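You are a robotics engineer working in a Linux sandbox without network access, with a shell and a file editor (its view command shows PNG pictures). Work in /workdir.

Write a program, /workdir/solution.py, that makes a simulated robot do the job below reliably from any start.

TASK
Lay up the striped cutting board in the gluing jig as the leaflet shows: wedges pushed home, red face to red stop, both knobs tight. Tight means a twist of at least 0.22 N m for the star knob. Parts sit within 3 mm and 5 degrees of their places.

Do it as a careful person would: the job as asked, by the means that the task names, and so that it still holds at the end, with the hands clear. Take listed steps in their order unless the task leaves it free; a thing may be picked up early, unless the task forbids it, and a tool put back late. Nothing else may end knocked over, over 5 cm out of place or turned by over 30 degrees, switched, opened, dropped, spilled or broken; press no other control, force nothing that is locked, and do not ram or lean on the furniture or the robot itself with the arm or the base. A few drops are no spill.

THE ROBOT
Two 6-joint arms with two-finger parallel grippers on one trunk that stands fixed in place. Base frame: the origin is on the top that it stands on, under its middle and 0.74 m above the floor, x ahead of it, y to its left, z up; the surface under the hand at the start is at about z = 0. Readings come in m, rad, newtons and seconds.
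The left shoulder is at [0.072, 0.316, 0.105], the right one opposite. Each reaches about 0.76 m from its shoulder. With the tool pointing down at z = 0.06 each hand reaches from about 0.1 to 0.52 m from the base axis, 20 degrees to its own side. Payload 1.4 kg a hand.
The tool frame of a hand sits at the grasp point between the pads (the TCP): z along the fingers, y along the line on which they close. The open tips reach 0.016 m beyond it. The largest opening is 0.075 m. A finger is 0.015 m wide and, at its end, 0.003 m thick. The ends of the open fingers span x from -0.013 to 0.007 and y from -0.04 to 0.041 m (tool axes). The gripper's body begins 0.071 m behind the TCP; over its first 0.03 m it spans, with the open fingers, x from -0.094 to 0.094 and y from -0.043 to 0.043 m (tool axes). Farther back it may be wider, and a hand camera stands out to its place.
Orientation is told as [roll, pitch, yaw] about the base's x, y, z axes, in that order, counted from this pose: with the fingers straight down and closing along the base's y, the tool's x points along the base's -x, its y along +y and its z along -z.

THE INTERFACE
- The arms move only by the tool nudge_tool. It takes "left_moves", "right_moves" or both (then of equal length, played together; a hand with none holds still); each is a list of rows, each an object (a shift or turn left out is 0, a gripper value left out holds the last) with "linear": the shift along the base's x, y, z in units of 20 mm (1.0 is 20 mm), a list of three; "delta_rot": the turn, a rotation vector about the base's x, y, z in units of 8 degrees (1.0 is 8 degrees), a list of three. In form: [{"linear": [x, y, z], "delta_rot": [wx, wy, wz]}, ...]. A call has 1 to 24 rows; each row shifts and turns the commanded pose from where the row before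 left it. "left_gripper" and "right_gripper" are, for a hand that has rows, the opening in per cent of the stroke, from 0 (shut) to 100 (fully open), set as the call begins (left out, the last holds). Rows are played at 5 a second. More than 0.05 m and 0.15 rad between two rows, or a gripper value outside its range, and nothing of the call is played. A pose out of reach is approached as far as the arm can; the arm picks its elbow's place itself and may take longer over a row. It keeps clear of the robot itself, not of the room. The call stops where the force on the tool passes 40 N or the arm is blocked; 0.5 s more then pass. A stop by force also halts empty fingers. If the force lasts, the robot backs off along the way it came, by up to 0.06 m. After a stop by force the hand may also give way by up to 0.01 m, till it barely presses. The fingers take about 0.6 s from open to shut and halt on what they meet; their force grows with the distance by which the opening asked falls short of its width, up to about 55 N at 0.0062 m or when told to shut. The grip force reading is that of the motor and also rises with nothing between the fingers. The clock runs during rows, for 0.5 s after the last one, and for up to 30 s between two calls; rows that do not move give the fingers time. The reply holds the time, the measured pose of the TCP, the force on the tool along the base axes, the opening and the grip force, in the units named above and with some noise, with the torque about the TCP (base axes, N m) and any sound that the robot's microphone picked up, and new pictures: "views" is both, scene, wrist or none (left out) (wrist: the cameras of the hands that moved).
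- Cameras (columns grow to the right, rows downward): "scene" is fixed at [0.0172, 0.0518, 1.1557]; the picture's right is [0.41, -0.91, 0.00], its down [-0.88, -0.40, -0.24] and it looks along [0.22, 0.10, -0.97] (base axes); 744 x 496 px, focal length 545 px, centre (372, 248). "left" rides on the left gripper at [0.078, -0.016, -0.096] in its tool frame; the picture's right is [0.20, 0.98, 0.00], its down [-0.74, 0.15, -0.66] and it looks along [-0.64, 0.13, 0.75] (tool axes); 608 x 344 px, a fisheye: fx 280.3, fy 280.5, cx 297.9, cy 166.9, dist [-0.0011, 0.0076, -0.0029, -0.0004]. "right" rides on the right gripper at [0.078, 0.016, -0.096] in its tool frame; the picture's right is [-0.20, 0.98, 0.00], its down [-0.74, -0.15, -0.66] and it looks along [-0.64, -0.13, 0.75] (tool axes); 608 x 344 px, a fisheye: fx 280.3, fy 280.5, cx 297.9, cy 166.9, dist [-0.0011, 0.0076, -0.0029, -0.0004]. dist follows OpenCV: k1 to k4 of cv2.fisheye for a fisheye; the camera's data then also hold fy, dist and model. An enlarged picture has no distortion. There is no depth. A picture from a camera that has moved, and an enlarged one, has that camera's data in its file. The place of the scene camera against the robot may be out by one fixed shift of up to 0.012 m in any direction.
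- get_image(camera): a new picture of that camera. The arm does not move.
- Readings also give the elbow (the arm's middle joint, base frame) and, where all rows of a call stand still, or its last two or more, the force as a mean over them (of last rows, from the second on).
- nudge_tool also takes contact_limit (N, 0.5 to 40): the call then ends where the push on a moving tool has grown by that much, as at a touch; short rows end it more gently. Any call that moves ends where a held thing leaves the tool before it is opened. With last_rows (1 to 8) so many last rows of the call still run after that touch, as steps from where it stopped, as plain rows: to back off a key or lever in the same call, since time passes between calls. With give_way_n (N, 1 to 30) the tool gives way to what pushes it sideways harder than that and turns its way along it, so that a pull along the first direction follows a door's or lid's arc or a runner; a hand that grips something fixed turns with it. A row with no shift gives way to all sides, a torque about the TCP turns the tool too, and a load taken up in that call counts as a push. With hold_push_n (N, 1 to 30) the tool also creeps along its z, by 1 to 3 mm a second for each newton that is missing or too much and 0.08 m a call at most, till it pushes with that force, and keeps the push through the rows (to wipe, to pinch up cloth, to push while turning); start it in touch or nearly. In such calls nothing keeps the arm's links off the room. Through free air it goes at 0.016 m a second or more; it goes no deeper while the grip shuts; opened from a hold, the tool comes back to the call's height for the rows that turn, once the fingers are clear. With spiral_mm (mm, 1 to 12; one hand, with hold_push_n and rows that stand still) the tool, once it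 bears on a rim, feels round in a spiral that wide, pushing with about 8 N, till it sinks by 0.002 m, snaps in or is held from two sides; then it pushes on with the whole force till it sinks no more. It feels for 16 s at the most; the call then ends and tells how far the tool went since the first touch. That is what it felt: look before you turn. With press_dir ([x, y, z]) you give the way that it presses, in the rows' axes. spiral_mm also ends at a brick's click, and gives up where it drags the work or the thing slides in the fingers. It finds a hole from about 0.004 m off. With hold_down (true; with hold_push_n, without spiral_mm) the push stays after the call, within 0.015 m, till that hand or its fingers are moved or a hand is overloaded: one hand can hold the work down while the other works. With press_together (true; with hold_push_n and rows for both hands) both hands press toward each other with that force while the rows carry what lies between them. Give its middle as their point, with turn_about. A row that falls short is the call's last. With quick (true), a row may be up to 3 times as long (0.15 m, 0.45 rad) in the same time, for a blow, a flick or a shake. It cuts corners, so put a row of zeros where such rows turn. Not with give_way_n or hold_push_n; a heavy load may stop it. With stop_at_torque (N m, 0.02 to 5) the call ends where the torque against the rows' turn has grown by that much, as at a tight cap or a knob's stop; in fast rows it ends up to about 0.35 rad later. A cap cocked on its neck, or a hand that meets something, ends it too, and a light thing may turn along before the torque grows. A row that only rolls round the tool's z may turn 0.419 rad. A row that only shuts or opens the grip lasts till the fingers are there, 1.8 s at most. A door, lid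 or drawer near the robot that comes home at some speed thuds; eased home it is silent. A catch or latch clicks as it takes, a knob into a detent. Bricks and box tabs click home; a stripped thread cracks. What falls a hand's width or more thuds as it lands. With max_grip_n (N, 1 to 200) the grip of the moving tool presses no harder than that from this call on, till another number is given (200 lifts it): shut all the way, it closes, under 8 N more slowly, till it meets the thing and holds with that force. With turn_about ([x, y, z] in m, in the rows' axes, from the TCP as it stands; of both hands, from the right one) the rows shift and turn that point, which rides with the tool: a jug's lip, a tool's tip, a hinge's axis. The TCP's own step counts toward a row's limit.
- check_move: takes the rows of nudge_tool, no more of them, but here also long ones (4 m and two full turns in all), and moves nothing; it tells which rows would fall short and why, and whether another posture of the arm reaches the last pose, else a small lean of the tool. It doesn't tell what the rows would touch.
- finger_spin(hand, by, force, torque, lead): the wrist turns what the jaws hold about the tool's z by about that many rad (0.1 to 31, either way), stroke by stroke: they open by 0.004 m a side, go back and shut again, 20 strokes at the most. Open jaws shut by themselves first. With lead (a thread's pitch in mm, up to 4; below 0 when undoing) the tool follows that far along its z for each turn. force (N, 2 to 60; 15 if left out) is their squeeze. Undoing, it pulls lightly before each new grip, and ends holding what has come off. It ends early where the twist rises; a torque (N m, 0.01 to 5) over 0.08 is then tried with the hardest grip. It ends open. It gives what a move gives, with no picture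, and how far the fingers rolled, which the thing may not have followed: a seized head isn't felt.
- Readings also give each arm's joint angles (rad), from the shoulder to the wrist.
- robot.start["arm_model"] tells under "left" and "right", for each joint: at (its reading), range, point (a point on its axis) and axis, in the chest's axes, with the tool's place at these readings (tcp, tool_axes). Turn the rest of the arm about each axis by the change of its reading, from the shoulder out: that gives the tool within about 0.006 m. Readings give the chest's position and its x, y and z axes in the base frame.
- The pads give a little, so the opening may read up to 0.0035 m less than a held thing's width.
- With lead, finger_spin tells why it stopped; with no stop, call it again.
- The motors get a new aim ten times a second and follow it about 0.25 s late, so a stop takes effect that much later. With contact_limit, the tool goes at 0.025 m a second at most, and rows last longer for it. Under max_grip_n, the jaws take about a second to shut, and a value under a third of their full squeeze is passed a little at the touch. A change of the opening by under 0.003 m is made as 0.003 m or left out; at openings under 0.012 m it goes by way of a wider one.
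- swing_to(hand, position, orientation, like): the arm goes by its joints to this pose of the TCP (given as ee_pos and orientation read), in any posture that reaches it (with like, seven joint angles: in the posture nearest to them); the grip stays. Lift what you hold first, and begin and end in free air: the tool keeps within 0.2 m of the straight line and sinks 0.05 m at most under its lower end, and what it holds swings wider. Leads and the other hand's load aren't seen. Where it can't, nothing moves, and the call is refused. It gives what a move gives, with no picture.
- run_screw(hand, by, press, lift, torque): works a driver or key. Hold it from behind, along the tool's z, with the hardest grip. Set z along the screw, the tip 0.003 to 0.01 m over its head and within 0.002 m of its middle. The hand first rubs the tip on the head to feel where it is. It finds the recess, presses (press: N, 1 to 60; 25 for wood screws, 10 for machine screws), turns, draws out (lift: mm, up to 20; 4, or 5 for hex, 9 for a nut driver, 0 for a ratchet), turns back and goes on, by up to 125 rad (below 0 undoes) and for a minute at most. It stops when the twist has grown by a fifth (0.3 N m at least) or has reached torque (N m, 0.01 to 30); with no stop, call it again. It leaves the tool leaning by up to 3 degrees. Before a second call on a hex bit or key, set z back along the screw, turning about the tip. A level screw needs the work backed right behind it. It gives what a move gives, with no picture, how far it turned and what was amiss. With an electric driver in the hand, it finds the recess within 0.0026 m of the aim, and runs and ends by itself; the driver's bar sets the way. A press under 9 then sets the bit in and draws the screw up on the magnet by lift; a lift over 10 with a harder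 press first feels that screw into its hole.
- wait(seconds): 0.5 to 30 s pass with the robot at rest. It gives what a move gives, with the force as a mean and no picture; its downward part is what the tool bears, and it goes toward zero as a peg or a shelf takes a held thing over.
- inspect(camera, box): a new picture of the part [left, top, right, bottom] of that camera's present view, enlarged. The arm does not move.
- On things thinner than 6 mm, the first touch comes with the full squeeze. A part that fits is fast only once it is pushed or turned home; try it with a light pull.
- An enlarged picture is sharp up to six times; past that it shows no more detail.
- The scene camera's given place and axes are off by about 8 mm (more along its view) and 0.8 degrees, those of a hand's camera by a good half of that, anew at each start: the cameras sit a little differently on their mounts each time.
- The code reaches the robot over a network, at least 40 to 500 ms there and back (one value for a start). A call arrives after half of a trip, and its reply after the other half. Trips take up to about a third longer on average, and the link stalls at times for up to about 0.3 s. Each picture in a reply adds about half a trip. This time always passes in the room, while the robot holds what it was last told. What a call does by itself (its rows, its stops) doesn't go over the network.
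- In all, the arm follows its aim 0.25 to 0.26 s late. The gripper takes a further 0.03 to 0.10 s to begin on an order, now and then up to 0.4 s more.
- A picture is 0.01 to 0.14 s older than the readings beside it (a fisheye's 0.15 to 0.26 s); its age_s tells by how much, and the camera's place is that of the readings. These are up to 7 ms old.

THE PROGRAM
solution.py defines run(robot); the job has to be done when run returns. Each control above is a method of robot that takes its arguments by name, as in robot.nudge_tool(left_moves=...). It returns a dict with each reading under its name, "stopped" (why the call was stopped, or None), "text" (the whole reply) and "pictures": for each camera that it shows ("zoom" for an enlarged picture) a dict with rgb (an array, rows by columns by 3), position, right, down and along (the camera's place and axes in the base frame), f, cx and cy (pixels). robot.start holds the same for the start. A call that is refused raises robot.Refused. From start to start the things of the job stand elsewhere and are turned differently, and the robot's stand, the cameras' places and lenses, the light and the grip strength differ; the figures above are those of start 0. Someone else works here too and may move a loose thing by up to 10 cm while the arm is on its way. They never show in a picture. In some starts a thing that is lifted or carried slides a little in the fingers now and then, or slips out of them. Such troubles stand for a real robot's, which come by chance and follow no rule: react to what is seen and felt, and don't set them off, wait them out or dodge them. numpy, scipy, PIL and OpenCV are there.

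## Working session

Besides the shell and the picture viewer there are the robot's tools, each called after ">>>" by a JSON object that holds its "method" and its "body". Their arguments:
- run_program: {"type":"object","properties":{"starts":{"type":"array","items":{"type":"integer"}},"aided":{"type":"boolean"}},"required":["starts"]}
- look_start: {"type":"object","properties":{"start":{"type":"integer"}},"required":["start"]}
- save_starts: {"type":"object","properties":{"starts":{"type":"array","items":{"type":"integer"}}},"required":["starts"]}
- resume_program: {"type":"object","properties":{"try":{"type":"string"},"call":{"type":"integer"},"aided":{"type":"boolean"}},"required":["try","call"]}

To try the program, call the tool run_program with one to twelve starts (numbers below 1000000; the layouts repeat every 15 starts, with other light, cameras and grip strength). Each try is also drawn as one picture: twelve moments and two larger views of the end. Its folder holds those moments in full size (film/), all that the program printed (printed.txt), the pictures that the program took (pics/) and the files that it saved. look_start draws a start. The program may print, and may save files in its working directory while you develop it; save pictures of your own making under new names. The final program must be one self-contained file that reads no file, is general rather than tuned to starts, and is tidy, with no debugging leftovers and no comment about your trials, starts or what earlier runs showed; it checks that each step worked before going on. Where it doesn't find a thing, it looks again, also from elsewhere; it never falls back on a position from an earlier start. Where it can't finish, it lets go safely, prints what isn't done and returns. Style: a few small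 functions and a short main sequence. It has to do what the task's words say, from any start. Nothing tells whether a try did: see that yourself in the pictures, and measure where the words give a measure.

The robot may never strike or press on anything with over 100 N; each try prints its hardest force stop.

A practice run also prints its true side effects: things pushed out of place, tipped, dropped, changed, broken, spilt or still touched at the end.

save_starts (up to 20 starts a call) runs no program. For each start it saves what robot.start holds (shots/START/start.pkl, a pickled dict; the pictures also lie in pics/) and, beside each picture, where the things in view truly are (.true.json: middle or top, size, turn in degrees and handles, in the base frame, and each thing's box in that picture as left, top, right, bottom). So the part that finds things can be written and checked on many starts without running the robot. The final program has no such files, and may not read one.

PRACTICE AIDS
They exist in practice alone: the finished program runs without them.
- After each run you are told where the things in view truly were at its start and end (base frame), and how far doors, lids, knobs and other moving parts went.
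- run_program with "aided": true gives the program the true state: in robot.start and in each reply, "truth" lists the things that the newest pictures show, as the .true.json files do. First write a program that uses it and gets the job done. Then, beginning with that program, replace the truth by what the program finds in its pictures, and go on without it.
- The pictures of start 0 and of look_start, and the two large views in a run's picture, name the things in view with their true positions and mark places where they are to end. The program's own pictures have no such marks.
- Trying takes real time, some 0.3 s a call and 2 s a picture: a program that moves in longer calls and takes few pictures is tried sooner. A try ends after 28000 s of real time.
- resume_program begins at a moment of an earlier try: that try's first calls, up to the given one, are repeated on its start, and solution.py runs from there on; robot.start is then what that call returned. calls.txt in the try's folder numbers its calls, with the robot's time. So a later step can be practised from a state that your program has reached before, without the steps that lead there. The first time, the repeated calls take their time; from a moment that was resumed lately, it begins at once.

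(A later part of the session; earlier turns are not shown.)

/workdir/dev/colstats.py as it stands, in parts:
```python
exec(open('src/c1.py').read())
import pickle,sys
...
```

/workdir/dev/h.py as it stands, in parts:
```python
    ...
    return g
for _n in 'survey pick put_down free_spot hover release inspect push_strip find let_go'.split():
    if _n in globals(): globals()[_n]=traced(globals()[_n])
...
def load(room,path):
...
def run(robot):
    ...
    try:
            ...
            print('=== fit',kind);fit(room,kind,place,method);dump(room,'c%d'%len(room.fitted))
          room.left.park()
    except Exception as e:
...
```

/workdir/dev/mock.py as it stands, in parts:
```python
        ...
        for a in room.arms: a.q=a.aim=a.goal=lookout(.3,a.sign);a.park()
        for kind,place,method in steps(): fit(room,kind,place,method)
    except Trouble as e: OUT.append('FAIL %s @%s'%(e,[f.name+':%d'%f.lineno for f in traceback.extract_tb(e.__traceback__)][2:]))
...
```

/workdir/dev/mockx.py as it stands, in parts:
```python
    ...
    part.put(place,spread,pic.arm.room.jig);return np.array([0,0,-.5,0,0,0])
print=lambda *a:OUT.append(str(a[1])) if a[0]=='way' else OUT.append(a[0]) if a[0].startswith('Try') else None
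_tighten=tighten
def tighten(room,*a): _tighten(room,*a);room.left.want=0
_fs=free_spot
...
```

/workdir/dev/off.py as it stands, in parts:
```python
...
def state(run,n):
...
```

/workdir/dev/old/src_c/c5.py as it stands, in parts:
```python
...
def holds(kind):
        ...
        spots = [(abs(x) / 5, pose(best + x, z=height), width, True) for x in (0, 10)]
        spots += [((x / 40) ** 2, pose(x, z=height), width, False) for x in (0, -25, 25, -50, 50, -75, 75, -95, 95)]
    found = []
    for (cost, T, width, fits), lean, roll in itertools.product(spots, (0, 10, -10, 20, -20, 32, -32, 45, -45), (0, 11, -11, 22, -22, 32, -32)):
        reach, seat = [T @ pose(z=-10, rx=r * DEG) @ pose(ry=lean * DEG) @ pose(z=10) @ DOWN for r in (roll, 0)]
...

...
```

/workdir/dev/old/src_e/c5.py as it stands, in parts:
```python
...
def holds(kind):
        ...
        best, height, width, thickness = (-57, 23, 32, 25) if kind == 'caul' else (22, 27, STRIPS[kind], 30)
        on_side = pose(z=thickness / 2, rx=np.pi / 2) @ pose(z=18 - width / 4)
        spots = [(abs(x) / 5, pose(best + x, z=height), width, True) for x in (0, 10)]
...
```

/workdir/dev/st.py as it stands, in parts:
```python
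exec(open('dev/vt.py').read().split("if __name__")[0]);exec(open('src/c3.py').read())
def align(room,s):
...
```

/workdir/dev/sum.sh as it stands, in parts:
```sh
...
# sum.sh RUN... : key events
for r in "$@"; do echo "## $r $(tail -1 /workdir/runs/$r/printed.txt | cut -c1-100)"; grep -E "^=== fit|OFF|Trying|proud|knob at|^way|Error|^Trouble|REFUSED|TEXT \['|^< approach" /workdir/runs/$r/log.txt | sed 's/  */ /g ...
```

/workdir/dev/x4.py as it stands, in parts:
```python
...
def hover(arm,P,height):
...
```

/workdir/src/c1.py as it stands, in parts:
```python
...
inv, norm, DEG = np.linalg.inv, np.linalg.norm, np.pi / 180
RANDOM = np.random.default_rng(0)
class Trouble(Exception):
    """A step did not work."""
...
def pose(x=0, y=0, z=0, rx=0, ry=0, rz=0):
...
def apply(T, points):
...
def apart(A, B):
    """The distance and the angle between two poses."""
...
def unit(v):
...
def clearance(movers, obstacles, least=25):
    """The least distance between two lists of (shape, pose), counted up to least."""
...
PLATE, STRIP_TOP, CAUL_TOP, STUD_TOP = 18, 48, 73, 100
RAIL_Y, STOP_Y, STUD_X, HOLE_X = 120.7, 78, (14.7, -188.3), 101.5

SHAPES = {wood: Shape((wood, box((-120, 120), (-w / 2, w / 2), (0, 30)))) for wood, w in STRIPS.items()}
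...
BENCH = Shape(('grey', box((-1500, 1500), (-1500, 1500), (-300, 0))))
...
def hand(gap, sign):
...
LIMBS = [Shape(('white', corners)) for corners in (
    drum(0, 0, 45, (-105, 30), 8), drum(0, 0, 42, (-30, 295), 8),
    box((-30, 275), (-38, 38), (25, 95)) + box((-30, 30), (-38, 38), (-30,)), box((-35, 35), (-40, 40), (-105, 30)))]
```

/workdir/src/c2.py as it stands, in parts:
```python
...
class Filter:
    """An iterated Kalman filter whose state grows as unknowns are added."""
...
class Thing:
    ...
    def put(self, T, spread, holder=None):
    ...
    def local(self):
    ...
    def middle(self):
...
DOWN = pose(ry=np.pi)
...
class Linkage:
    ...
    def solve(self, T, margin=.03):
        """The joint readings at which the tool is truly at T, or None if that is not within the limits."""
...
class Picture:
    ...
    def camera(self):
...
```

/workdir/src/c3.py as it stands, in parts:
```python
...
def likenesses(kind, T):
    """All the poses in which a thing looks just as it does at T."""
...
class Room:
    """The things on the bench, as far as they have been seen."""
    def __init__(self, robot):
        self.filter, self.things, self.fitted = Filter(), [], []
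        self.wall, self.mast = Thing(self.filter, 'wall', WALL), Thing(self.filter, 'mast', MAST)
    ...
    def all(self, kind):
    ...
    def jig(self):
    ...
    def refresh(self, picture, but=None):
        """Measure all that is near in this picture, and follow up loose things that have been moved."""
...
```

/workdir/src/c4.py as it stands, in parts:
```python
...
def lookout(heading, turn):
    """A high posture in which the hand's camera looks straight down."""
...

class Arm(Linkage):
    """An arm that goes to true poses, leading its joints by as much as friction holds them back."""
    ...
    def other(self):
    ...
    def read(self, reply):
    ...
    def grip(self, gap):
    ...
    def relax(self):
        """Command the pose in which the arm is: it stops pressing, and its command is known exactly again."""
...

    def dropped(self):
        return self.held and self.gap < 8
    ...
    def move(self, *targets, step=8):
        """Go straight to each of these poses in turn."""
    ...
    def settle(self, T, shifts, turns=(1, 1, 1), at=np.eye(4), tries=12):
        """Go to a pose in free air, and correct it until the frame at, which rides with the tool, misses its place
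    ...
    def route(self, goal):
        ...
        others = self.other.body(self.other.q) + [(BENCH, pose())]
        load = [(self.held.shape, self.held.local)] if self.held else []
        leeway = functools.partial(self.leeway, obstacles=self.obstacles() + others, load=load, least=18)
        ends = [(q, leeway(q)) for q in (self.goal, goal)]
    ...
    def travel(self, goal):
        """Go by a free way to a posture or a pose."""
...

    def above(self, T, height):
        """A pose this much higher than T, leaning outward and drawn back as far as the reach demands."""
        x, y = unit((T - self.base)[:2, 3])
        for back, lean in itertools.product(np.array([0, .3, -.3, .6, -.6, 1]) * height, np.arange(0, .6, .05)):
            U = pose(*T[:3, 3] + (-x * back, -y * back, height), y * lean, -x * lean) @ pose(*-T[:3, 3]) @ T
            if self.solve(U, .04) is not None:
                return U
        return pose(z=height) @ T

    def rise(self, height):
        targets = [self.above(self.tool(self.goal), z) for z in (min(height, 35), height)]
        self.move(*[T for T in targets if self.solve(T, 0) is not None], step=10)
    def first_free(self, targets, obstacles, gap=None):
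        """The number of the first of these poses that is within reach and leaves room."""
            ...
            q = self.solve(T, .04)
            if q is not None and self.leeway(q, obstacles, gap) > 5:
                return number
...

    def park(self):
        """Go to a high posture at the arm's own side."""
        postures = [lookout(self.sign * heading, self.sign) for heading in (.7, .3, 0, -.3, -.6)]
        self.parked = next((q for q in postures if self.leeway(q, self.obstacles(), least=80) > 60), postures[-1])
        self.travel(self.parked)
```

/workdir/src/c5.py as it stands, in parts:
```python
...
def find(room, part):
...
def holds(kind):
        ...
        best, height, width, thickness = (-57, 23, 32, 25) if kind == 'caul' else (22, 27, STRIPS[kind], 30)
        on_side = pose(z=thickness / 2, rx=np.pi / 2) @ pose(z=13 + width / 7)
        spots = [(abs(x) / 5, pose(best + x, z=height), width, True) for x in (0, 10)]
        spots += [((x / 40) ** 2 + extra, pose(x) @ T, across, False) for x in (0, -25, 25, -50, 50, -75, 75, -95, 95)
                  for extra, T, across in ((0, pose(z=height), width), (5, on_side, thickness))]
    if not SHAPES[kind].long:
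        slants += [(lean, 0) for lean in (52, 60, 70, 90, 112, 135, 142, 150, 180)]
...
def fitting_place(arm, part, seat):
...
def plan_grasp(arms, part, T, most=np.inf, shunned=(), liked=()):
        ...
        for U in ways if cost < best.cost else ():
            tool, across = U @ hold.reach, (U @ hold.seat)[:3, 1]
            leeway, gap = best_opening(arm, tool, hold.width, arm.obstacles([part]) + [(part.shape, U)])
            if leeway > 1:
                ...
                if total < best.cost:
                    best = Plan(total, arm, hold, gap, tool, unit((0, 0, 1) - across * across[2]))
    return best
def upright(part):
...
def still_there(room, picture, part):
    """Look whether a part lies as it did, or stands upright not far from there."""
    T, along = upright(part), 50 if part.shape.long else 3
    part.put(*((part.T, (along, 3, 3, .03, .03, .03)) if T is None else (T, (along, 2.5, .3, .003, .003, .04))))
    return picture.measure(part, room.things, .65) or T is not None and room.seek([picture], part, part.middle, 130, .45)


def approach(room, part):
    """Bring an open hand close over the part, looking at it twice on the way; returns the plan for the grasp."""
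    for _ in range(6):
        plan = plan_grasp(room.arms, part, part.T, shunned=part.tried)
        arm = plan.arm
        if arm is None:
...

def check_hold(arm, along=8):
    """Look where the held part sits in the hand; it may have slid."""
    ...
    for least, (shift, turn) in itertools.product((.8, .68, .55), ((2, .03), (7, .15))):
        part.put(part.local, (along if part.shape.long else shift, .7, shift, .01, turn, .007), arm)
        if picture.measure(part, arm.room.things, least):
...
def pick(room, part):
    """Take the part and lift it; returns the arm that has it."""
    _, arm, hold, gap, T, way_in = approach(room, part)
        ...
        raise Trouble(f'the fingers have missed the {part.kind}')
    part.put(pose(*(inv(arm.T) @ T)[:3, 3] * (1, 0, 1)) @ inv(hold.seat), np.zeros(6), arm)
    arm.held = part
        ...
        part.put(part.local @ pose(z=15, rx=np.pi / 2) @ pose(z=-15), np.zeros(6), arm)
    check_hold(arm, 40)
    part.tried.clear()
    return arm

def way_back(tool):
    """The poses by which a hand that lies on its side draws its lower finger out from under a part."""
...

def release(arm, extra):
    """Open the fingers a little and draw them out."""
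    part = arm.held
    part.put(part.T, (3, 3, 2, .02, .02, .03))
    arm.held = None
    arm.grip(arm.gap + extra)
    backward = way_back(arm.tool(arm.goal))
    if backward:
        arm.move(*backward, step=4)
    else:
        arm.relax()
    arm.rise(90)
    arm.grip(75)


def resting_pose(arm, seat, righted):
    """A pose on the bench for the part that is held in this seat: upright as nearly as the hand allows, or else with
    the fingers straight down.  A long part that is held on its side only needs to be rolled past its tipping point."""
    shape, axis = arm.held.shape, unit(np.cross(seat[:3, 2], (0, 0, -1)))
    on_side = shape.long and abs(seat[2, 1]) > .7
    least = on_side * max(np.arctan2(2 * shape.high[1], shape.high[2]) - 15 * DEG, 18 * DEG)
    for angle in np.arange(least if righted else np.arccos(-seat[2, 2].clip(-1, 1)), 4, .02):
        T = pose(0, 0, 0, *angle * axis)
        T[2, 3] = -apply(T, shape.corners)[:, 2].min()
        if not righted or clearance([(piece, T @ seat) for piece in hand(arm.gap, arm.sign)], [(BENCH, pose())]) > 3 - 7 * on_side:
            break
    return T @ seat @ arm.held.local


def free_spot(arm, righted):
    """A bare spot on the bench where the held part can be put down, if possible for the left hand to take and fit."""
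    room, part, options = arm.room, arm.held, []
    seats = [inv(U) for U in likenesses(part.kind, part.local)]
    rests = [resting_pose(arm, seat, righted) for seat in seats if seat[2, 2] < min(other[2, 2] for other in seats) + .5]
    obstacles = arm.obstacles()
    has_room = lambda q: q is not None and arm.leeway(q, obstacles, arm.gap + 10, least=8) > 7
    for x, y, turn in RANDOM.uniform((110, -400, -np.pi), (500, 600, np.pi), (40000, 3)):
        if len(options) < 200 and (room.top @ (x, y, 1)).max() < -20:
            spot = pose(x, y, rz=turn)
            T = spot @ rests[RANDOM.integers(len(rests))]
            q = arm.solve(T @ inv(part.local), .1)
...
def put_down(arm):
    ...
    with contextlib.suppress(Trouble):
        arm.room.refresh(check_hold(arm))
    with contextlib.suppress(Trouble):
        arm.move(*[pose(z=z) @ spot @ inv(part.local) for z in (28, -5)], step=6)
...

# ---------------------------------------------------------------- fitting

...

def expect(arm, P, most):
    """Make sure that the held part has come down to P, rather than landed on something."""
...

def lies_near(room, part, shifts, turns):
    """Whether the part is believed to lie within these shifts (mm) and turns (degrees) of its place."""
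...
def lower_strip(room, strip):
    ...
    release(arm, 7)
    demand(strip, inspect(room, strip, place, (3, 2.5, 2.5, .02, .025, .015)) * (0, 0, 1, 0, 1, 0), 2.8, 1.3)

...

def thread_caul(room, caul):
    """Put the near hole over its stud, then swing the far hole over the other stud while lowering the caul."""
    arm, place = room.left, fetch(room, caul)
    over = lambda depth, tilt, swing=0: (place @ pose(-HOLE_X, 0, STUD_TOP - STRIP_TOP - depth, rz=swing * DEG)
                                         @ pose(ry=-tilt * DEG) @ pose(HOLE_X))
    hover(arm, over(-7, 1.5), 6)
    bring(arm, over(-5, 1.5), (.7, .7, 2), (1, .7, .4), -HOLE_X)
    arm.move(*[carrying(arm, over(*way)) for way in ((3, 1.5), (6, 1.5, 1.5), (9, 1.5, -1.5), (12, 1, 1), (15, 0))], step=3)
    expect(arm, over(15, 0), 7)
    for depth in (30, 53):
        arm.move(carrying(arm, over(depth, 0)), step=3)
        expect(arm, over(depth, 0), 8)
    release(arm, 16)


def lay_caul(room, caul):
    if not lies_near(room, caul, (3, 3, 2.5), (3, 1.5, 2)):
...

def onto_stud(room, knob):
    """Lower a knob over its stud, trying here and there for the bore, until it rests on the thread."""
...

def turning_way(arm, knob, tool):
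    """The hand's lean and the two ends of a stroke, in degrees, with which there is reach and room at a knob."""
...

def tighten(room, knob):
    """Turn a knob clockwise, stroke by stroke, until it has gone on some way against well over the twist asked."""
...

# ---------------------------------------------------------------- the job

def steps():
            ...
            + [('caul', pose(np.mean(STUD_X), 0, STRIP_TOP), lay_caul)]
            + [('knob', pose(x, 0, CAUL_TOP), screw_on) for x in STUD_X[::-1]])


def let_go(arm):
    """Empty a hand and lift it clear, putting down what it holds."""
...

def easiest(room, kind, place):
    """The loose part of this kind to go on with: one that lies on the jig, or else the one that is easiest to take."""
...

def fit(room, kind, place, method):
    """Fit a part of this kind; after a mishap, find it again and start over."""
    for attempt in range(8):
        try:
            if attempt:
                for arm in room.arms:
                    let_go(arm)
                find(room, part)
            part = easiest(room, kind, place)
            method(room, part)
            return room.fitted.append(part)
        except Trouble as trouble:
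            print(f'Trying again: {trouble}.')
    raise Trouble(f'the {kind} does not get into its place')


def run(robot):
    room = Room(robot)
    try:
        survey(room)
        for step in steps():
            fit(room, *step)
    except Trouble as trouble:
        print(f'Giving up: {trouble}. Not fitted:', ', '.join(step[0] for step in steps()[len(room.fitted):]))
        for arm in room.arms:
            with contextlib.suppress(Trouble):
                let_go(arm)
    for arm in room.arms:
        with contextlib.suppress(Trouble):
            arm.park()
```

```bash
cd /workdir && cp -r src dev/old/src_f && python3 - <<'E'
import re
def sub(path,a,b,n=1):
    s=open(path).read();assert s.count(a)==n,(a,s.count(a));open(path,'w').write(s.replace(a,b))
def between(path,a,b,new):
    s=open(path).read();i=s.index(a);j=s.index(b,i) if b else len(s);open(path,'w').write(s[:i]+new+s[j:])
c1,c3,c4,c5='src/c1.py','src/c3.py','src/c4.py','src/c5.py'
sub(c1,'(14.7, -188.3)','(14.5, -187.2)')
# ---- c4
sub(c4,"""    def dropped(self):""","""    def load(self):
        return [(self.held.shape, self.held.local)] if self.held else []

    def dropped(self):""")
sub(c4,"""        load = [(self.held.shape, self.held.local)] if self.held else []
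        leeway = functools.partial(self.leeway, obstacles=self.obstacles() + others, load=load, least=18)""",
"""        leeway = functools.partial(self.leeway, obstacles=self.obstacles() + others, load=self.load(), least=18)""")
sub(c4,"self.leeway(q, obstacles, gap) > 5","self.leeway(q, obstacles, gap, self.load()) > 5")
between(c4,"    def above(self","    def rise",'''    def above(self, T, height):
        """A pose this much higher than T, leaning outward and drawn back as far as the reach demands.  For a hand
        that is rolled far to its side, the way up is square to the line on which the fingers close."""
        (x, y), up = unit((T - self.base)[:2, 3]), height * (way_up(T) if abs(T[2, 1]) > .6 else np.array([0, 0, 1]))
        for back, lean in itertools.product(np.array([0, .3, -.3, .6, -.6, 1]) * height, np.arange(0, .6, .05)):
            U = pose(*T[:3, 3] + up - (x * back, y * back, 0), y * lean, -x * lean) @ pose(*-T[:3, 3]) @ T
            if self.solve(U, .04) is not None:
                return U
        return pose(*up) @ T

''')
sub(c4,'''class Arm(Linkage):''','''def way_up(tool):
    """The steepest way on which open fingers slide off what lies between them."""
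    return unit((0, 0, 1) - tool[:3, 1] * tool[2, 1])


class Arm(Linkage):''')
between(c4,"    def park(self)",None,'''    def park(self):
        """Go to a high posture at the arm's own side, unless it holds something."""
        if not self.held:
            postures = [lookout(self.sign * heading, self.sign) for heading in (.7, .3, 0, -.3, -.6)]
            self.parked = next((q for q in postures if self.leeway(q, self.obstacles(), least=80) > 60), postures[-1])
            self.travel(self.parked)
''')
# ---- c5
sub(c5,"pose(z=13 + width / 7)","pose(z=18 - width / 4)")
between(c5,"        spots += [((x / 40) ** 2 + extra","    if not SHAPES[kind].long:",
'''        spots += [((x / 40) ** 2, pose(x, z=height), width, False) for x in (0, -25, 25, -50, 50, -75, 75, -95, 95)]
        spots += [(abs(x + 60) / 20, pose(x) @ on_side, thickness, False) for x in (-60, -45, -80, -100, 75, 95)]
''')
sub(c5,"""            tool, across = U @ hold.reach, (U @ hold.seat)[:3, 1]
""","""            tool = U @ hold.reach
""")
sub(c5,"unit((0, 0, 1) - across * across[2]))","way_up(U @ hold.seat))")
sub(c5,"""    T, along = upright(part), 50 if part.shape.long else 3
    part.put(*((part.T, (along, 3, 3, .03, .03, .03)) if T is None else (T, (along, 2.5, .3, .003, .003, .04))))
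""","""    T, along = upright(part), 50 if part.shape.long else 3
    if T is None:
        part.put(part.local, (along, 3, 3, .03, .03, .03), part.holder)
    else:
        part.put(T, (along, 2.5, .3, .003, .003, .04))
""")
sub(c5,"plan = plan_grasp(room.arms, part, part.T, shunned=part.tried)\n        arm","plan = plan_grasp([arm for arm in room.arms if not arm.held], part, part.T, shunned=part.tried)\n        arm")
sub(c5,"def check_hold(arm, along=8):","def check_hold(arm):")
sub(c5,"(along if part.shape.long else shift, .7, shift, .01, turn, .007)","(8 if part.kind == 'caul' else 2.5 if part.shape.long else shift, .7, shift, .01, turn, .007)")
sub(c5,"    check_hold(arm, 40)\n","    check_hold(arm)\n")
sub(c5,"""    part.put(pose(*(inv(arm.T) @ T)""","""    if arm.other.held:
        release(arm.other, 20)
        arm.other.park()
    part.put(pose(*(inv(arm.T) @ T)""")
sub(c5,'"""Take the part and lift it; returns the arm that has it."""','"""Take the part from where it lies, or from the other hand, and lift it; returns the arm that has it."""')
between(c5,"def way_back(tool)","# ---------------------------------------------------------------- fitting",'''def release(arm, extra):
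    """Open the fingers a little and draw them out."""
    part = arm.held
    part.put(part.T, (3, 3, 2, .02, .02, .03))
    arm.held = None
    arm.grip(arm.gap + extra)
    arm.relax()
    arm.rise(90)
    arm.grip(75)


def on_its_side(arm):
    return arm.held.shape.long and abs(arm.held.local[1, 2]) > .7


def resting_pose(arm, seat, righted):
    """A pose on the bench for the part that is held in this seat: upright as nearly as the hand allows, or else with
    the fingers straight down."""
    axis = unit(np.cross(seat[:3, 2], (0, 0, -1)))
    for angle in np.arange(0 if righted else np.arccos(-seat[2, 2].clip(-1, 1)), 4, .02):
        T = pose(0, 0, 0, *angle * axis)
        T[2, 3] = -apply(T, arm.held.shape.corners)[:, 2].min()
        if not righted or clearance([(piece, T @ seat) for piece in hand(arm.gap, arm.sign)], [(BENCH, pose())]) > 3:
            break
    return T @ seat @ arm.held.local


def free_spot(arm, righted):
    """A bare spot on the bench where the held part can be put down, if possible for the left hand to take and fit."""
    room, part, options = arm.room, arm.held, []
    seats = [inv(U) for U in likenesses(part.kind, part.local)]
    rests = [resting_pose(arm, seat, righted) for seat in seats if seat[2, 2] < min(other[2, 2] for other in seats) + .5]
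    obstacles = arm.obstacles()
    has_room = lambda q: q is not None and arm.leeway(q, obstacles, arm.gap + 10, least=8) > 7
    for x, y, turn in RANDOM.uniform((110, -400, -np.pi), (500, 600, np.pi), (40000, 3)):
        if len(options) < 200 and (room.top @ (x, y, 1)).max() < -20:
            spot = pose(x, y, rz=turn)
            T = spot @ rests[RANDOM.integers(len(rests))]
            q = arm.solve(T @ inv(part.local), .1)
            space = 0 if q is None else clearance([(part.shape, T)], obstacles + [(LIMBS[0], arm.base)], 45)
            options += [(space - norm((T - part.T)[:2, 3]) / 40, spot, T)] * int(space > 12 and has_room(q))
    for most, (_, spot, T) in itertools.product((3, 20, 60), sorted(options, key=lambda option: -option[0])):
        tool = T @ inv(part.local)
        if (has_room(arm.solve(pose(z=28) @ tool)) and has_room(arm.solve(arm.above(tool, 80)))
                and plan_grasp(room.arms, part, spot, most).arm):
            return T
    if righted:
        return free_spot(arm, False)
    raise Trouble(f'there is no room to put down the {part.kind}')


def put_down(arm):
    """Put the held part on a free spot, pressing it lightly so that it does not fall."""
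    arm.other.park()
    part, spot = arm.held, free_spot(arm, not on_its_side(arm))
    arm.travel(arm.above(spot @ inv(part.local), 80))
    with contextlib.suppress(Trouble):
        arm.room.refresh(check_hold(arm))
    with contextlib.suppress(Trouble):
        arm.move(*[pose(z=z) @ spot @ inv(part.local) for z in (28, -5)], step=6)
    release(arm, 15)


def hold_out(arm):
    """Hold a long part out to the other hand, with its top toward that."""
    tools = [pose(x, 0, z, rx=arm.sign * np.pi / 4) @ inv(U) for z in (115, 150) for x in (300, 340, 260)
             for U in likenesses(arm.held.kind, arm.held.local)]
    arm.travel(tools[arm.first_free(tools, arm.obstacles())])
    arm.parked = arm.goal
    check_hold(arm)


def fetch(room, part):
    """Get the part into the left hand, by way of the other hand or the bench if need be; returns its place, the
    right way round."""
    for _ in range(5):
        arm = pick(room, part)
        seat = inv(part.local)
        place = fitting_place(arm, part, seat)
        if place is not None and any((apart(hold.seat, seat) < (11, .2)).all() for hold in holds(part.kind) if hold.fits):
            return place
        if on_its_side(arm):
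            hold_out(arm)
            continue
        put_down(arm)
        if upright(part) is None:
            find(room, part)
    raise Trouble(f'the {part.kind} does not come into the right hold')


''')
between(c5,"def expect(arm","def lies_near",'''def height(arm, P, point=0):
    """How far a point along the held part is above where it would be at P."""
    return ((arm.held.T - arm.room.jig.T @ P) @ pose(point))[2, 3]


def expect(arm, P, most):
    """Make sure that the held part has come down to P, rather than landed on something."""
    if height(arm, P) > most:
        raise Trouble(f'the {arm.held.kind} has caught on something')


def feed(arm, P, hole=0, wiggle=pose):
    """Press the held part toward P, and wiggle it wider and wider until its hole has sunk over the stud."""
    spiral = [P @ wiggle(*(2 + a / 6) * np.array([np.cos(a), np.sin(a)])) for a in np.arange(0, 24, .5)]
    for way in ([P], *np.split(np.array(spiral), 8)):
        arm.move(*[carrying(arm, U) for U in way], step=2)
        print('feed', height(arm, P, hole), (inv(arm.room.jig.T @ P) @ arm.held.T @ pose(hole))[:2, 3] - (hole, 0))
        if height(arm, P, hole) < 4:
            return
    raise Trouble(f'the {arm.held.kind} does not go over its stud')


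''')
sub(c5,"""(3, 2.5, 2.5, .02, .025, .015)) * (0, 0, 1, 0, 1, 0), 2.8, 1.3)""","""(3, 2.5, 2.5, .02, .025, .015)) * (.6, 0, 1, 0, 1, 0), 2.8, 1.3)""")
between(c5,"def thread_caul(","def lay_caul",'''def thread_caul(room, caul):
    """Put the near hole over its stud, then the far hole over the other, and lower the caul."""
    arm, place = room.left, fetch(room, caul)
    about_hole = lambda **move: pose(-HOLE_X, **move) @ pose(HOLE_X)
    over = lambda depth, tilt=0: place @ about_hole(z=STUD_TOP - STRIP_TOP - depth, ry=-tilt * DEG)
    hover(arm, over(-7, 3), 6)
    bring(arm, over(-5, 3), (.7, .7, 2), (1, .7, .4), -HOLE_X)
    feed(arm, over(8, 3), -HOLE_X)
    feed(arm, over(13), HOLE_X, lambda x, y: about_hole(rz=y / 120))
    for depth in (30, 53):
        arm.move(carrying(arm, over(depth)), step=3)
        expect(arm, over(depth), 8)
    release(arm, 16)


''')
between(c5,"def onto_stud(","def turning_way",'''def mount_knob(room, knob):
    """Lower a knob over its stud until it rests on the thread."""
    outward = -(inv(room.jig.T @ knob.place) @ room.left.base)[:2, 3]
    knob.place = knob.place @ pose(rz=np.arctan2(outward[1], outward[0]))
    if not lies_near(room, knob, (4, 4, 18), (12, 12, 31)):
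        arm, place = room.left, fetch(room, knob)
        over = lambda depth: pose(z=STUD_TOP - CAUL_TOP - depth) @ place
        hover(arm, over(-7), 6)
        bring(arm, over(-4), (.6, .6, 1.5), (1, 1, 5))
        feed(arm, over(8))
        arm.move(carrying(arm, over(20)), step=3)
        expect(arm, over(20), 6)
        release(arm, 17)
    knob.put(pose(z=7) @ knob.place, (.3, .3, 3, .005, .005, .3), room.jig)


''')
between(c5,"def tighten(","# ---------------------------------------------------------------- the job",'''def turn_knob(room, knob, angle):
    """Turn a knob clockwise, stroke by stroke, by so many degrees or until it has gone on some way against well
    over the twist asked; tells whether it has."""
    arm, felt, way = room.left, [0], np.sign(angle)
    tool = lambda lean, turn: room.jig.T @ knob.place @ pose(z=14, rz=turn * DEG) @ pose(ry=lean * DEG) @ pose(z=10) @ DOWN
    lean, *ends = turning_way(arm, knob, tool)
    first, last = ends[::way]
    print('way', (lean, first, last))
    arm.grip(54)
    if apart(arm.T, tool(lean, 0))[0] > 25:
        arm.rise(max(155 - arm.T[2, 3], 0))
        arm.travel(arm.above(tool(lean, first), 50))
    for _ in range(angle // (first - last)):
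        arm.move(tool(lean, first + 5 * way), tool(lean, first), step=35)
        idle, turn = np.clip(arm.moment, .05, .25), first
        arm.settle(tool(lean, first), (5, 4, 4), (3, 3, 3))
        arm.grip(0)
        while turn != last and min(felt[-3:]) < .26:
            if not 33 < arm.gap < 40.5:
                raise Trouble('the fingers have missed the knob')
            turn -= way * min(60 if felt[-1] < .1 else 10, abs(turn - last))
            arm.move(pose(z=-1) @ tool(lean, turn), step=35)
            felt.append((arm.moment - idle) * (way > 0))
            print('   turn', turn, arm.moment, arm.gap, idle)
        arm.relax()
        arm.grip(54)
        if min(felt[-3:]) >= .26:
            return True
    return False


def clamp(room):
    """Tighten both knobs.  One that is tight alone tilts the caul, so it is eased while the other is run down."""
    near, far = room.fitted[-2:]
    for knob, angle in ((near, 3600), (near, -600), (far, 3600), (near, 3600)):
        if turn_knob(room, knob, angle) != (angle > 0):
            raise Trouble('the knob does not get tight')
    room.left.rise(80)
    room.left.grip(75)
    for knob in (near, far):
        demand(knob, inspect(room, knob, knob.place, (.3, .3, 3, .005, .005, .3)) * (0, 0, 1, 0, 0, 0))


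''')
sub(c5,"screw_on) for x in STUD_X","mount_knob) for x in STUD_X")
between(c5,"def let_go(arm)","def easiest",'''def let_go(room):
    """Empty the hands and lift them clear, putting down what they hold."""
    for arm in sorted(room.arms, key=lambda arm: bool(arm.held)):
        arm.relax()
        if arm.dropped():
            arm.held.put(pose(*arm.held.middle[:2], rz=np.arctan2(*arm.held.T[1::-1, 0])), np.zeros(6))
            arm.held = None
        if not arm.held and arm.gap > 8:
            arm.grip(arm.gap + 8)
        if arm.T[2, 3] < 170:
            arm.rise(np.clip(145 - arm.T[2, 3], 50, 90))
        if arm.held:
            put_down(arm)
        arm.grip(75)


''')
between(c5,"def fit(room",None,'''def fit(room, kind, place, method):
    """Fit a part of this kind, after finding again the one with which there was a mishap."""
    if room.in_work:
        find(room, room.in_work)
    room.in_work = easiest(room, kind, place)
    method(room, room.in_work)
    room.fitted.append(room.in_work)
    room.in_work = None


def persist(room, step, *details):
    """Do a step; after a mishap, let go and start it over."""
    for attempt in range(8):
        try:
            if attempt:
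                let_go(room)
            return step(room, *details)
        except Trouble as trouble:
            print(f'Mishap: {trouble}.')
    raise Trouble('too many mishaps')


def run(robot):
    room = Room(robot)
    try:
        persist(room, survey)
        for step in steps():
            persist(room, fit, *step)
        persist(room, clamp)
    except Trouble:
        print('Giving up. Not done:', ', '.join([step[0] for step in steps()[len(room.fitted):]] + ['tightening the knobs']))
        with contextlib.suppress(Trouble):
            let_go(room)
    for arm in room.arms:
        with contextlib.suppress(Trouble):
            arm.park()
''')
sub(c3,"self.filter, self.things, self.fitted = Filter(), [], []","self.filter, self.things, self.fitted, self.in_work = Filter(), [], [], None")
E
sed -i 's/print(.=== fit.,kind);fit(room,kind,place,method)/print("=== fit",kind);persist(room,fit,kind,place,method)/' dev/h.py dev/x3.py dev/x4.py
sed -i 's/^          room.left.park()/          if len(room.fitted)==11: print("=== fit clamp");persist(room,clamp)\n          room.left.park()/; s/push_strip find let_go/push_strip find let_go hold_out turn_knob/' dev/h.py
sed -i 's/Trying|proud|knob at/Trying|Mishap|^feed|knob at/' dev/sum.sh
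sed -i 's/for kind,place,method in steps(): fit(room,kind,place,method)/for kind,place,method in steps(): persist(room,fit,kind,place,method)\n        persist(room,clamp)/' dev/mock.py
python3 - <<'E'
s=open('/workdir/dev/mockx.py').read()
s=s.replace("""_tighten=tighten
def tighten(room,*a): _tighten(room,*a);room.left.want=0""","""_tk=turn_knob
def turn_knob(room,*a):
    room.left.want=37;r=_tk(room,*a);room.left.want=0;return r""").replace("startswith('Try')","startswith('Mis')")
s+="""
_ho=hold_out
def hold_out(arm): _ho(arm);OUT.append('OUT%s'%arm.held.middle.round())
"""
open('/workdir/dev/mockx.py','w').write(s)
E
(OMP_NUM_THREADS=1 timeout 500 python3 dev/mock2.py maple 15 > dev/o1 2>&1 &  OMP_NUM_THREADS=1 timeout 500 python3 dev/mock2.py caul 15 > dev/o2 2>&1; wait); cut -c1-230 dev/o1 dev/o2
```

```text
0 5s [ 223. -116.    9.][89][0. 1. 0.] maL25(-60,0,90) OUT[300. -11. 126.] maR26(22,0,0) {200} maL0 OK
1 5s [154.  88.   9.][89][ 0.  1. -0.] maL25(-60,0,90) OUT[300. -11. 126.] maR26(22,0,0) {200} maL0 OK
2 5s [146. 382.   9.][89][-0. -1. -0.] maL28(-56,15,89) OUT[300. -11. 126.] maR30(75,0,0) {200} maL1 OK
3 2s [247. -96.   9.][89][-0.  1. -0.] maL26(-60,0,90) OUT[300. -11. 126.] maR26(22,0,0) {200} maL1 OK
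4 4s [213. -40.   9.][89][ 0. -1. -0.] maL26(-60,0,90) OUT[300. -11. 126.] maR26(22,0,0) {200} maL0 OK
5 2s [210.  61.   9.][89][-0. -1.  0.] maL26(-60,0,90) OUT[300. -11. 126.] maR26(22,0,0) {200} maL0 OK
6 3s [188. 441.   9.][89][ 0. -1. -0.] maL25(-60,0,90) OUT[300. -11. 126.] maR26(22,0,0) {200} maL2 OK
7 9s [238. 487.   9.][89][-0.  1.  0.] maL26(-60,0,90) OUT[300. -11. 126.] maR26(22,0,0) {200} maL0 OK
8 3s [ 163. -161.    9.][89][-0. -1. -0.] maL25(-60,0,90) OUT[300. -11. 126.] maR26(22,0,0) {200} maL1 OK
9 4s [ 251. -121.    9.][89][ 0.  1. -0.] maL25(-60,0,90) OUT[300. -11. 126.] maR26(22,0,0) {200} maL1 OK
10 3s [ 172. -159.    9.][89][ 0.  1. -0.] maL25(-60,0,90) OUT[300. -11. 126.] maR26(22,0,0) {200} maL2 OK
11 3s [ 153. -203.    9.][89][0. 1. 0.] maL28(-81,-7,89) OUT[300. -11. 126.] maR26(22,0,0) {200} maL1 OK
12 2s [395.   8.   9.][89][ 0. -1.  0.] maL25(-60,0,90) OUT[300. -11. 126.] maR26(22,0,0) {200} maL2 OK
13 3s [173. -22.   9.][89][ 0. -1.  0.] maL25(-60,0,90) OUT[300. -11. 126.] maR26(22,0,0) {200} maL0 OK
14 2s [190. 470.   9.][89][-0.  1.  0.] maL26(-60,0,90) OUT[300. -11. 126.] maR26(22,0,0) {200} maL2 OK
0 3s [331. 432.  16.][89][ 0. -1. -0.] caL25(-60,0,90) OUT[300.  -9. 124.] caR26(0,0,0) {200} caL0 OK
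1 6s [203. 373.  16.][89][0. 1. 0.] caL32(-56,16,78) OUT[300.  -9. 124.] caR30(75,0,0) {200} caL0 OK
2 2s [347.  91.  16.][89][-0.  1.  0.] caL25(-60,0,90) OUT[300.  -9. 124.] caR26(0,0,0) {200} caL0 OK
3 2s [317. -73.  16.][89][ 0.  1. -0.] caL26(-60,0,90) OUT[300.  -9. 124.] caR26(0,0,0) {200} caL1 OK
4 2s [ 303. -107.   16.][89][-0. -1. -0.] caL25(-60,0,90) OUT[300.  -9. 124.] caR26(0,0,0) {200} caL1 OK
5 2s [147.  22.  16.][89][-0.  1.  0.] caL26(-60,0,90) OUT[300.  -9. 124.] caR26(0,0,0) {200} caL0 OK
6 2s [219.   9.  16.][89][-0.  1. -0.] caL26(-60,0,90) OUT[300.  -9. 124.] caR26(0,0,0) {200} caL0 OK
7 3s [166. -54.  16.][89][-0.  1.  0.] caL25(-60,0,90) OUT[300.  -9. 124.] caR26(0,0,0) {200} caL0 OK
8 2s [247. -98.  16.][89][ 0.  1. -0.] caL26(-60,0,90) OUT[300.  -9. 124.] caR26(0,0,0) {200} caL1 OK
9 3s [ 395. -173.   16.][89][ 0. -1. -0.] caR26(-60,0,90) OUT[300.   9. 124.] caL25(0,0,0) {200} caL0 OK
10 3s [238. 485.  16.][89][-0.  1.  0.] caL26(-60,0,90) OUT[300.  -9. 124.] caR26(0,0,0) {200} caL0 OK
11 2s [357.  18.  16.][89][ 0. -1.  0.] caL26(-60,0,90) OUT[300.  -9. 124.] caR26(0,0,0) {200} caL0 OK
12 2s [311. -35.  16.][89][0. 1. 0.] caL25(-60,0,90) OUT[300.  -9. 124.] caR26(0,0,0) {200} caL0 OK
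13 2s [ 165. -158.   16.][89][ 0. -1.  0.] caL25(-60,0,90) OUT[300.  -9. 124.] caR26(0,0,0) {200} caL0 OK
14 3s [421. -96.  16.][89][ 0. -1.  0.] caL27(-61,-7,89) OUT[300.  -9. 124.] caR26(0,0,0) {200} caL1 OK
```

```bash
cd /workdir && grep -n "measure#.* knob\|Trying\|> inspect" runs/036_start109/log.txt | awk -F: '$1>0' | sed 's/  */ /g' | grep -A3 "> inspect *knob" | head -20; grep -n "measure#.* knob\|Trying\|> inspect\|hunt #" runs/036_start108/log.txt | sed 's/  */ /g' | grep -A75 "the knob lies" | grep -v measure | head -30
```

```text
1811:> inspect knob 
1816: measure#699 knob True share 0.65 moved [ 0.06 0. -0.01 -0.02 0.05 -18.43]
1827: measure#703 knob True share 0.89 moved [-3.38 -0.93 -2.43 -0.54 -0.11 -1.16]
1831: measure#705 knob True share 0.89 moved [ 0.16 0.39 0.82 0.04 -0.08 -0.05]
--
2072:> inspect knob 
2077: measure#826 knob False share 0.37 moved [0. 0. 0. 0. 0. 0.]
2078:Trying again: the knob is not where it was put.
2104: measure#837 knob False share 0.39 moved [-0.6 1.31 -1.08 0.05 0.18 0.12]
--
2312:> inspect knob 
2317: measure#868 knob False share 0.40 moved [-0. 0. 0. 0. 0. 0.]
2318:Trying again: the knob is not where it was put.
2342: measure#877 knob False share 0.43 moved [ 0.57 -1.01 0.68 -0.05 0.01 0.15]
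--
3218:> inspect knob 
3223: measure#999 knob False share 0.47 moved [-0. 0. 0. 0. 0. 0.]
3224:Trying again: the knob is not where it was put.
3248: measure#1008 knob False share 0.41 moved [ 0.78 0.43 0.08 -0.03 0.03 0.07]
--
2357:Trying again: the knob lies 3.7 mm and 0.0 degrees off its place.
2386: hunt #901 knob 0.13 [453.78 221.88 91.1 ] -100 tilt 51 0.42
2390: hunt #901 knob 0.13 [452.62 220.97 90.81] -138 tilt 50 0.42
2394: hunt #901 knob 0.15 [454.86 222.47 85.64] -7 tilt 151 0.44
2398: hunt #901 knob 0.12 [454.47 228.06 91.35] 87 tilt 46 0.41
2402: hunt #901 knob 0.10 [473.61 155.34 35.43] -66 tilt 141 0.44
2405: hunt #901 knob 0.10 [520.92 3.76 64.82] -127 tilt 77 0.40
2408: hunt #901 knob 0.11 [497.27 26.98 79.85] -129 tilt 74 0.00
2412: hunt #901 knob 0.13 [452.5 220.29 90.63] 22 tilt 48 0.35
2415: hunt #901 knob 0.10 [520.19 6.85 65.93] -110 tilt 71 0.29
2419: hunt #901 knob 0.11 [508.54 211.34 45.71] 155 tilt 135 0.43
2423: hunt #901 knob 0.12 [451.68 231.49 85.96] 140 tilt 134 0.43
2427: hunt #901 knob 0.13 [454.17 223.18 91.5 ] 173 tilt 49 0.42
2430: hunt #901 knob 0.08 [488.46 39.86 85.78] -129 tilt 71 0.00
2433: hunt #901 knob 0.09 [507.51 15.39 74.65] -20 tilt 130 0.37
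2437: hunt #901 knob 0.12 [453.57 224.77 87.54] 103 tilt 29 0.47
2441: hunt #901 knob 0.11 [440.74 232.56 91.01] -169 tilt 30 0.44
2444: hunt #901 knob 0.08 [506.6 15.83 76.91] 49 tilt 149 0.40
2448: hunt #901 knob 0.11 [436.72 223.35 99.1 ] -72 tilt 81 0.41
2451: hunt #901 knob 0.11 [534.88 -4.98 64.44] -161 tilt 101 0.00
2455: hunt #901 knob 0.10 [439.87 231.97 95.5 ] -127 tilt 72 0.40
```

```bash
cd /workdir && python3 - <<'E'
import cv2,numpy as np,pickle
out=[]
for run,n in (('036_start109',699),('036_start109',826),('036_start109',868),('036_start109',999),('036_start108',901)):
    d=pickle.load(open(f'runs/{run}/s{n}.pkl','rb'));im=cv2.imdecode(d['pic']['rgb'],1)[...,::-1]
    o=cv2.imread(f'runs/{run}/o{n}.png')
    t=[t for t in d['truth'] if 'knob' in t['name']]
    out.append(np.vstack([cv2.resize(x[60:260,220:380],None,fx=2,fy=2,interpolation=cv2.INTER_CUBIC) for x in (im,o)]))
cv2.imwrite('dev/m1.png',np.hstack(out))
E
```

```text
(no output)
```

View /workdir/dev/m1.png

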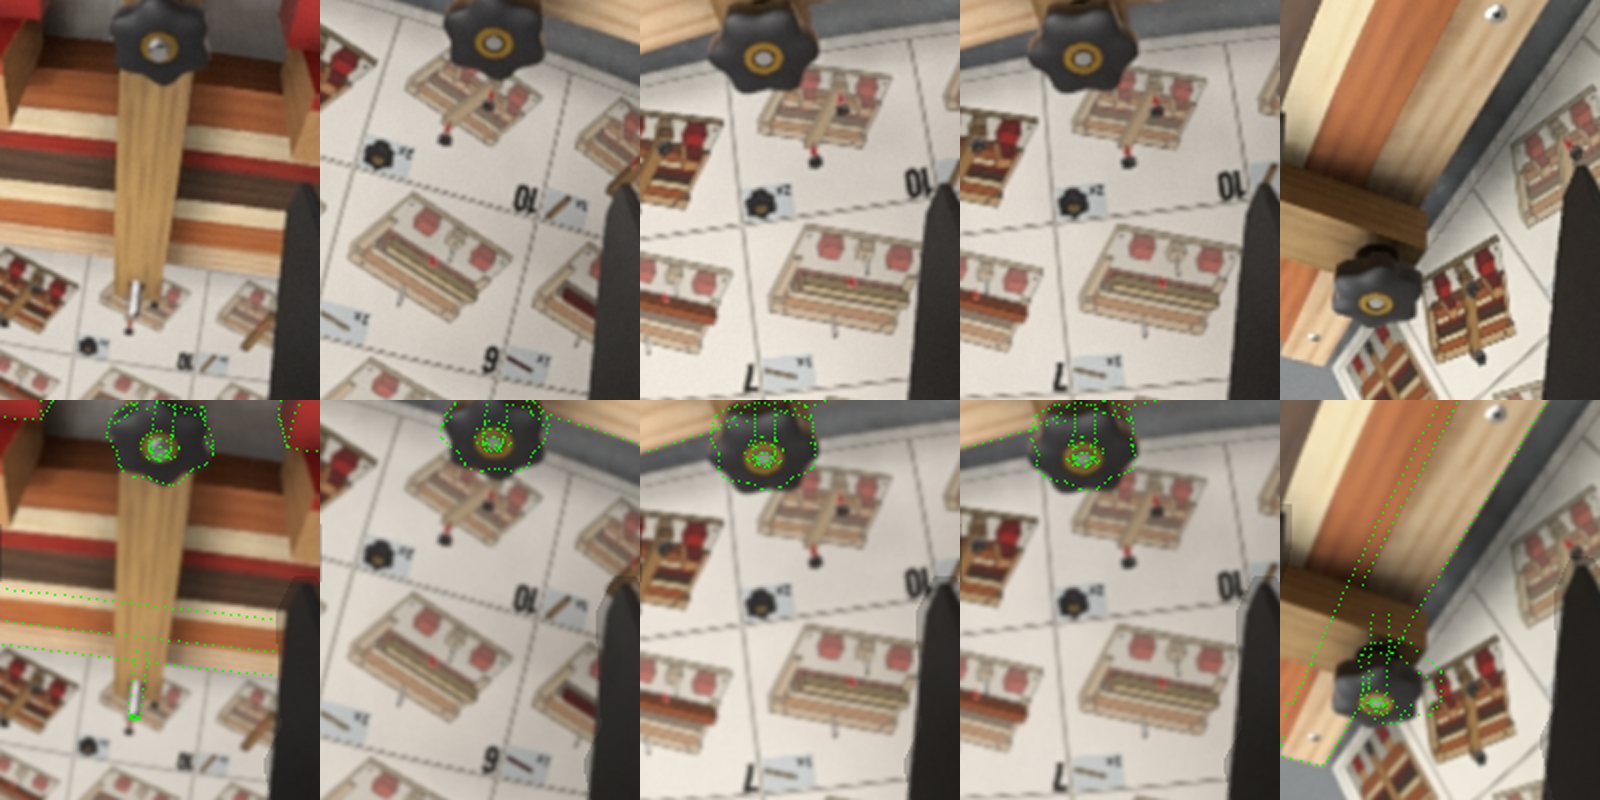

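```bash
cd /workdir && cat > dev/kn.py <<'E'
import re
exec(open('/workdir/dev/off.py').read())
print=lambda *a:None
C=[]
for f in sorted(glob.glob('/workdir/runs/03[1-9]*/log.txt')):
    run=f.split('/')[-2];L=open(f).read().split('\n')
    for i,l in enumerate(L):
        if re.match('> inspect +knob',l):
            m=[re.match(r' *measure#(\d+) knob',x) for x in L[i:i+12]];m=[x for x in m if x]
            if m: C.append((run,int(m[0].group(1))))
for run,n in C:
    out=[]
    for spread in ((.3,.3,3,.005,.005,.3),(1,1,3,.005,.005,.3),(1,1,3,.02,.02,.3)):
      for z in (0,5):
        room,pic=state(run,n);d=pickle.load(open(f'/workdir/runs/{run}/s{n:03d}.pkl','rb'))
        k=min(room.all('knob'),key=lambda t:norm(t.middle-pic.camera()[:3,3]))
        place=min([p for kk,p,_ in steps() if kk=='knob'],key=lambda p:norm((room.jig.T@p)[:2,3]-k.middle[:2]))@pose(z=z)
        try: r='%5.1f'%(misplacement(pic,k,place,spread)[2]+z)
        except Trouble: r='  --'
        out.append('%s (%.2f)'%(r,pic.share or 0))
    t=min([t for t in d['truth'] or [] if 'knob' in t['name']],key=lambda t:norm(np.array(t['centre'])*1000-k.middle),default=None)
    _print(run[4:],n,*out,t and t['centre'][2]*1000-85.1)
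E
OMP_NUM_THREADS=1 python3 dev/kn.py 2>&1 | tail -20
```

```text
start26 637  -3.3 (0.85)  -3.1 (0.89)  -4.8 (0.86)  -4.4 (0.86)  -4.6 (0.86)  -4.2 (0.86) -1.0999999999999943
start48 820   -- (0.43)   -- (0.46)  -4.5 (0.84)  -2.8 (0.62)  -4.5 (0.82)  -3.9 (0.84) -1.0999999999999943
start53 1370  -3.2 (0.85)  -3.0 (0.83)  -5.1 (0.89)  -4.4 (0.85)  -4.8 (0.89)  -4.4 (0.89) -1.0999999999999943
start105 706  -3.2 (0.83)  -3.0 (0.85)  -4.3 (0.84)  -3.6 (0.84)  -4.3 (0.85)  -4.2 (0.80) -1.0999999999999943
start105 890   -- (0.00)   -- (0.00)   -- (0.00)   -- (0.00)   -- (0.00)   -- (0.00) -1.0999999999999943
start108 753  -2.5 (0.84)   -- (0.36)  -3.7 (0.92)  -3.1 (0.89)  -3.8 (0.89)  -3.1 (0.87) -1.0999999999999943
start108 890   -- (0.00)   -- (0.00)   -- (0.00)   -- (0.00)   -- (0.00)   -- (0.00) -1.0999999999999943
start108 1473   -- (0.00)   -- (0.00)   -- (0.00)   -- (0.00)   -- (0.00)   -- (0.00) -1.0999999999999943
start109 699  -3.1 (0.77)  -2.9 (0.74)  -4.9 (0.82)  -4.2 (0.82)  -4.8 (0.82)  -4.2 (0.81) -1.0999999999999943
start109 826   -- (0.00)   -- (0.00)   -- (0.00)   -- (0.00)   -- (0.00)   -- (0.00) -1.0999999999999943
start109 868   -- (0.00)   -- (0.00)   -- (0.00)   -- (0.00)   -- (0.00)   -- (0.00) -1.0999999999999943
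start109 999   -- (0.00)   -- (0.00)   -- (0.00)   -- (0.00)   -- (0.00)   -- (0.00) -1.0999999999999943
start109 1029   -- (0.00)   -- (0.00)   -- (0.00)   -- (0.00)   -- (0.00)   -- (0.00) -1.0999999999999943
```

```bash
cd /workdir && sed -i 's/(14.5, -187.2)/(14.6, -187.8)/' src/c1.py && sed -i "s/k=min(room.all('knob'),key=lambda t:norm(t.middle-pic.camera()\[:3,3\]))/k=[t for t in room.all('knob') if t not in room.fitted and t.middle[2]>50][0]/" dev/kn.py && OMP_NUM_THREADS=1 python3 dev/kn.py 2>&1 | tail -20
```

```text
start26 637  -2.5 (0.88)  -2.4 (0.89)  -4.6 (0.88)  -4.2 (0.86)  -4.3 (0.88)  -3.9 (0.85) -1.0999999999999943
start48 820  -1.7 (0.60)   -- (0.45)  -1.3 (0.62)  -2.7 (0.71)  -1.3 (0.58)  -3.7 (0.82) -1.0999999999999943
start53 1370  -2.5 (0.84)  -2.3 (0.83)  -4.5 (0.89)  -4.3 (0.88)  -4.3 (0.90)  -3.8 (0.84) -1.0999999999999943
start105 706  -2.4 (0.82)  -2.2 (0.81)  -3.8 (0.85)  -3.1 (0.85)  -4.0 (0.82)  -3.5 (0.83) -1.0999999999999943
start105 890   1.6 (0.82)   1.7 (0.81)  -0.1 (0.81)   0.2 (0.79)   0.1 (0.83)   0.6 (0.82) 2.9000000000000057
start108 753  -1.7 (0.85)  -1.7 (0.86)  -3.4 (0.87)  -2.7 (0.88)  -3.3 (0.88)  -2.8 (0.84) -1.0999999999999943
start108 890   2.3 (0.86)   2.5 (0.82)   0.7 (0.88)   0.9 (0.87)   0.7 (0.86)   0.9 (0.88) 2.9000000000000057
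start108 1473   -- (0.48)   3.9 (0.55)   -- (0.48)   -- (0.53)   -- (0.41)   -- (0.54) 2.9000000000000057
start109 699  -2.4 (0.72)  -2.2 (0.71)  -4.5 (0.82)  -3.8 (0.79)  -4.2 (0.80)  -3.8 (0.83) -1.0999999999999943
start109 826   1.5 (0.68)   1.7 (0.70)  -0.3 (0.74)   0.0 (0.74)   0.2 (0.74)   0.5 (0.73) 2.9000000000000057
start109 868   1.5 (0.76)   1.6 (0.76)  -0.2 (0.84)   0.3 (0.78)   0.6 (0.78)   1.0 (0.78) 2.9000000000000057
start109 999   1.3 (0.76)   1.6 (0.77)  -0.1 (0.78)   0.3 (0.78)   0.5 (0.81)   1.0 (0.80) 2.9000000000000057
start109 1029   -- (0.51)   1.4 (0.78)   -- (0.48)  -0.0 (0.85)   3.7 (0.57)   0.5 (0.86) 1.9000000000000057
```

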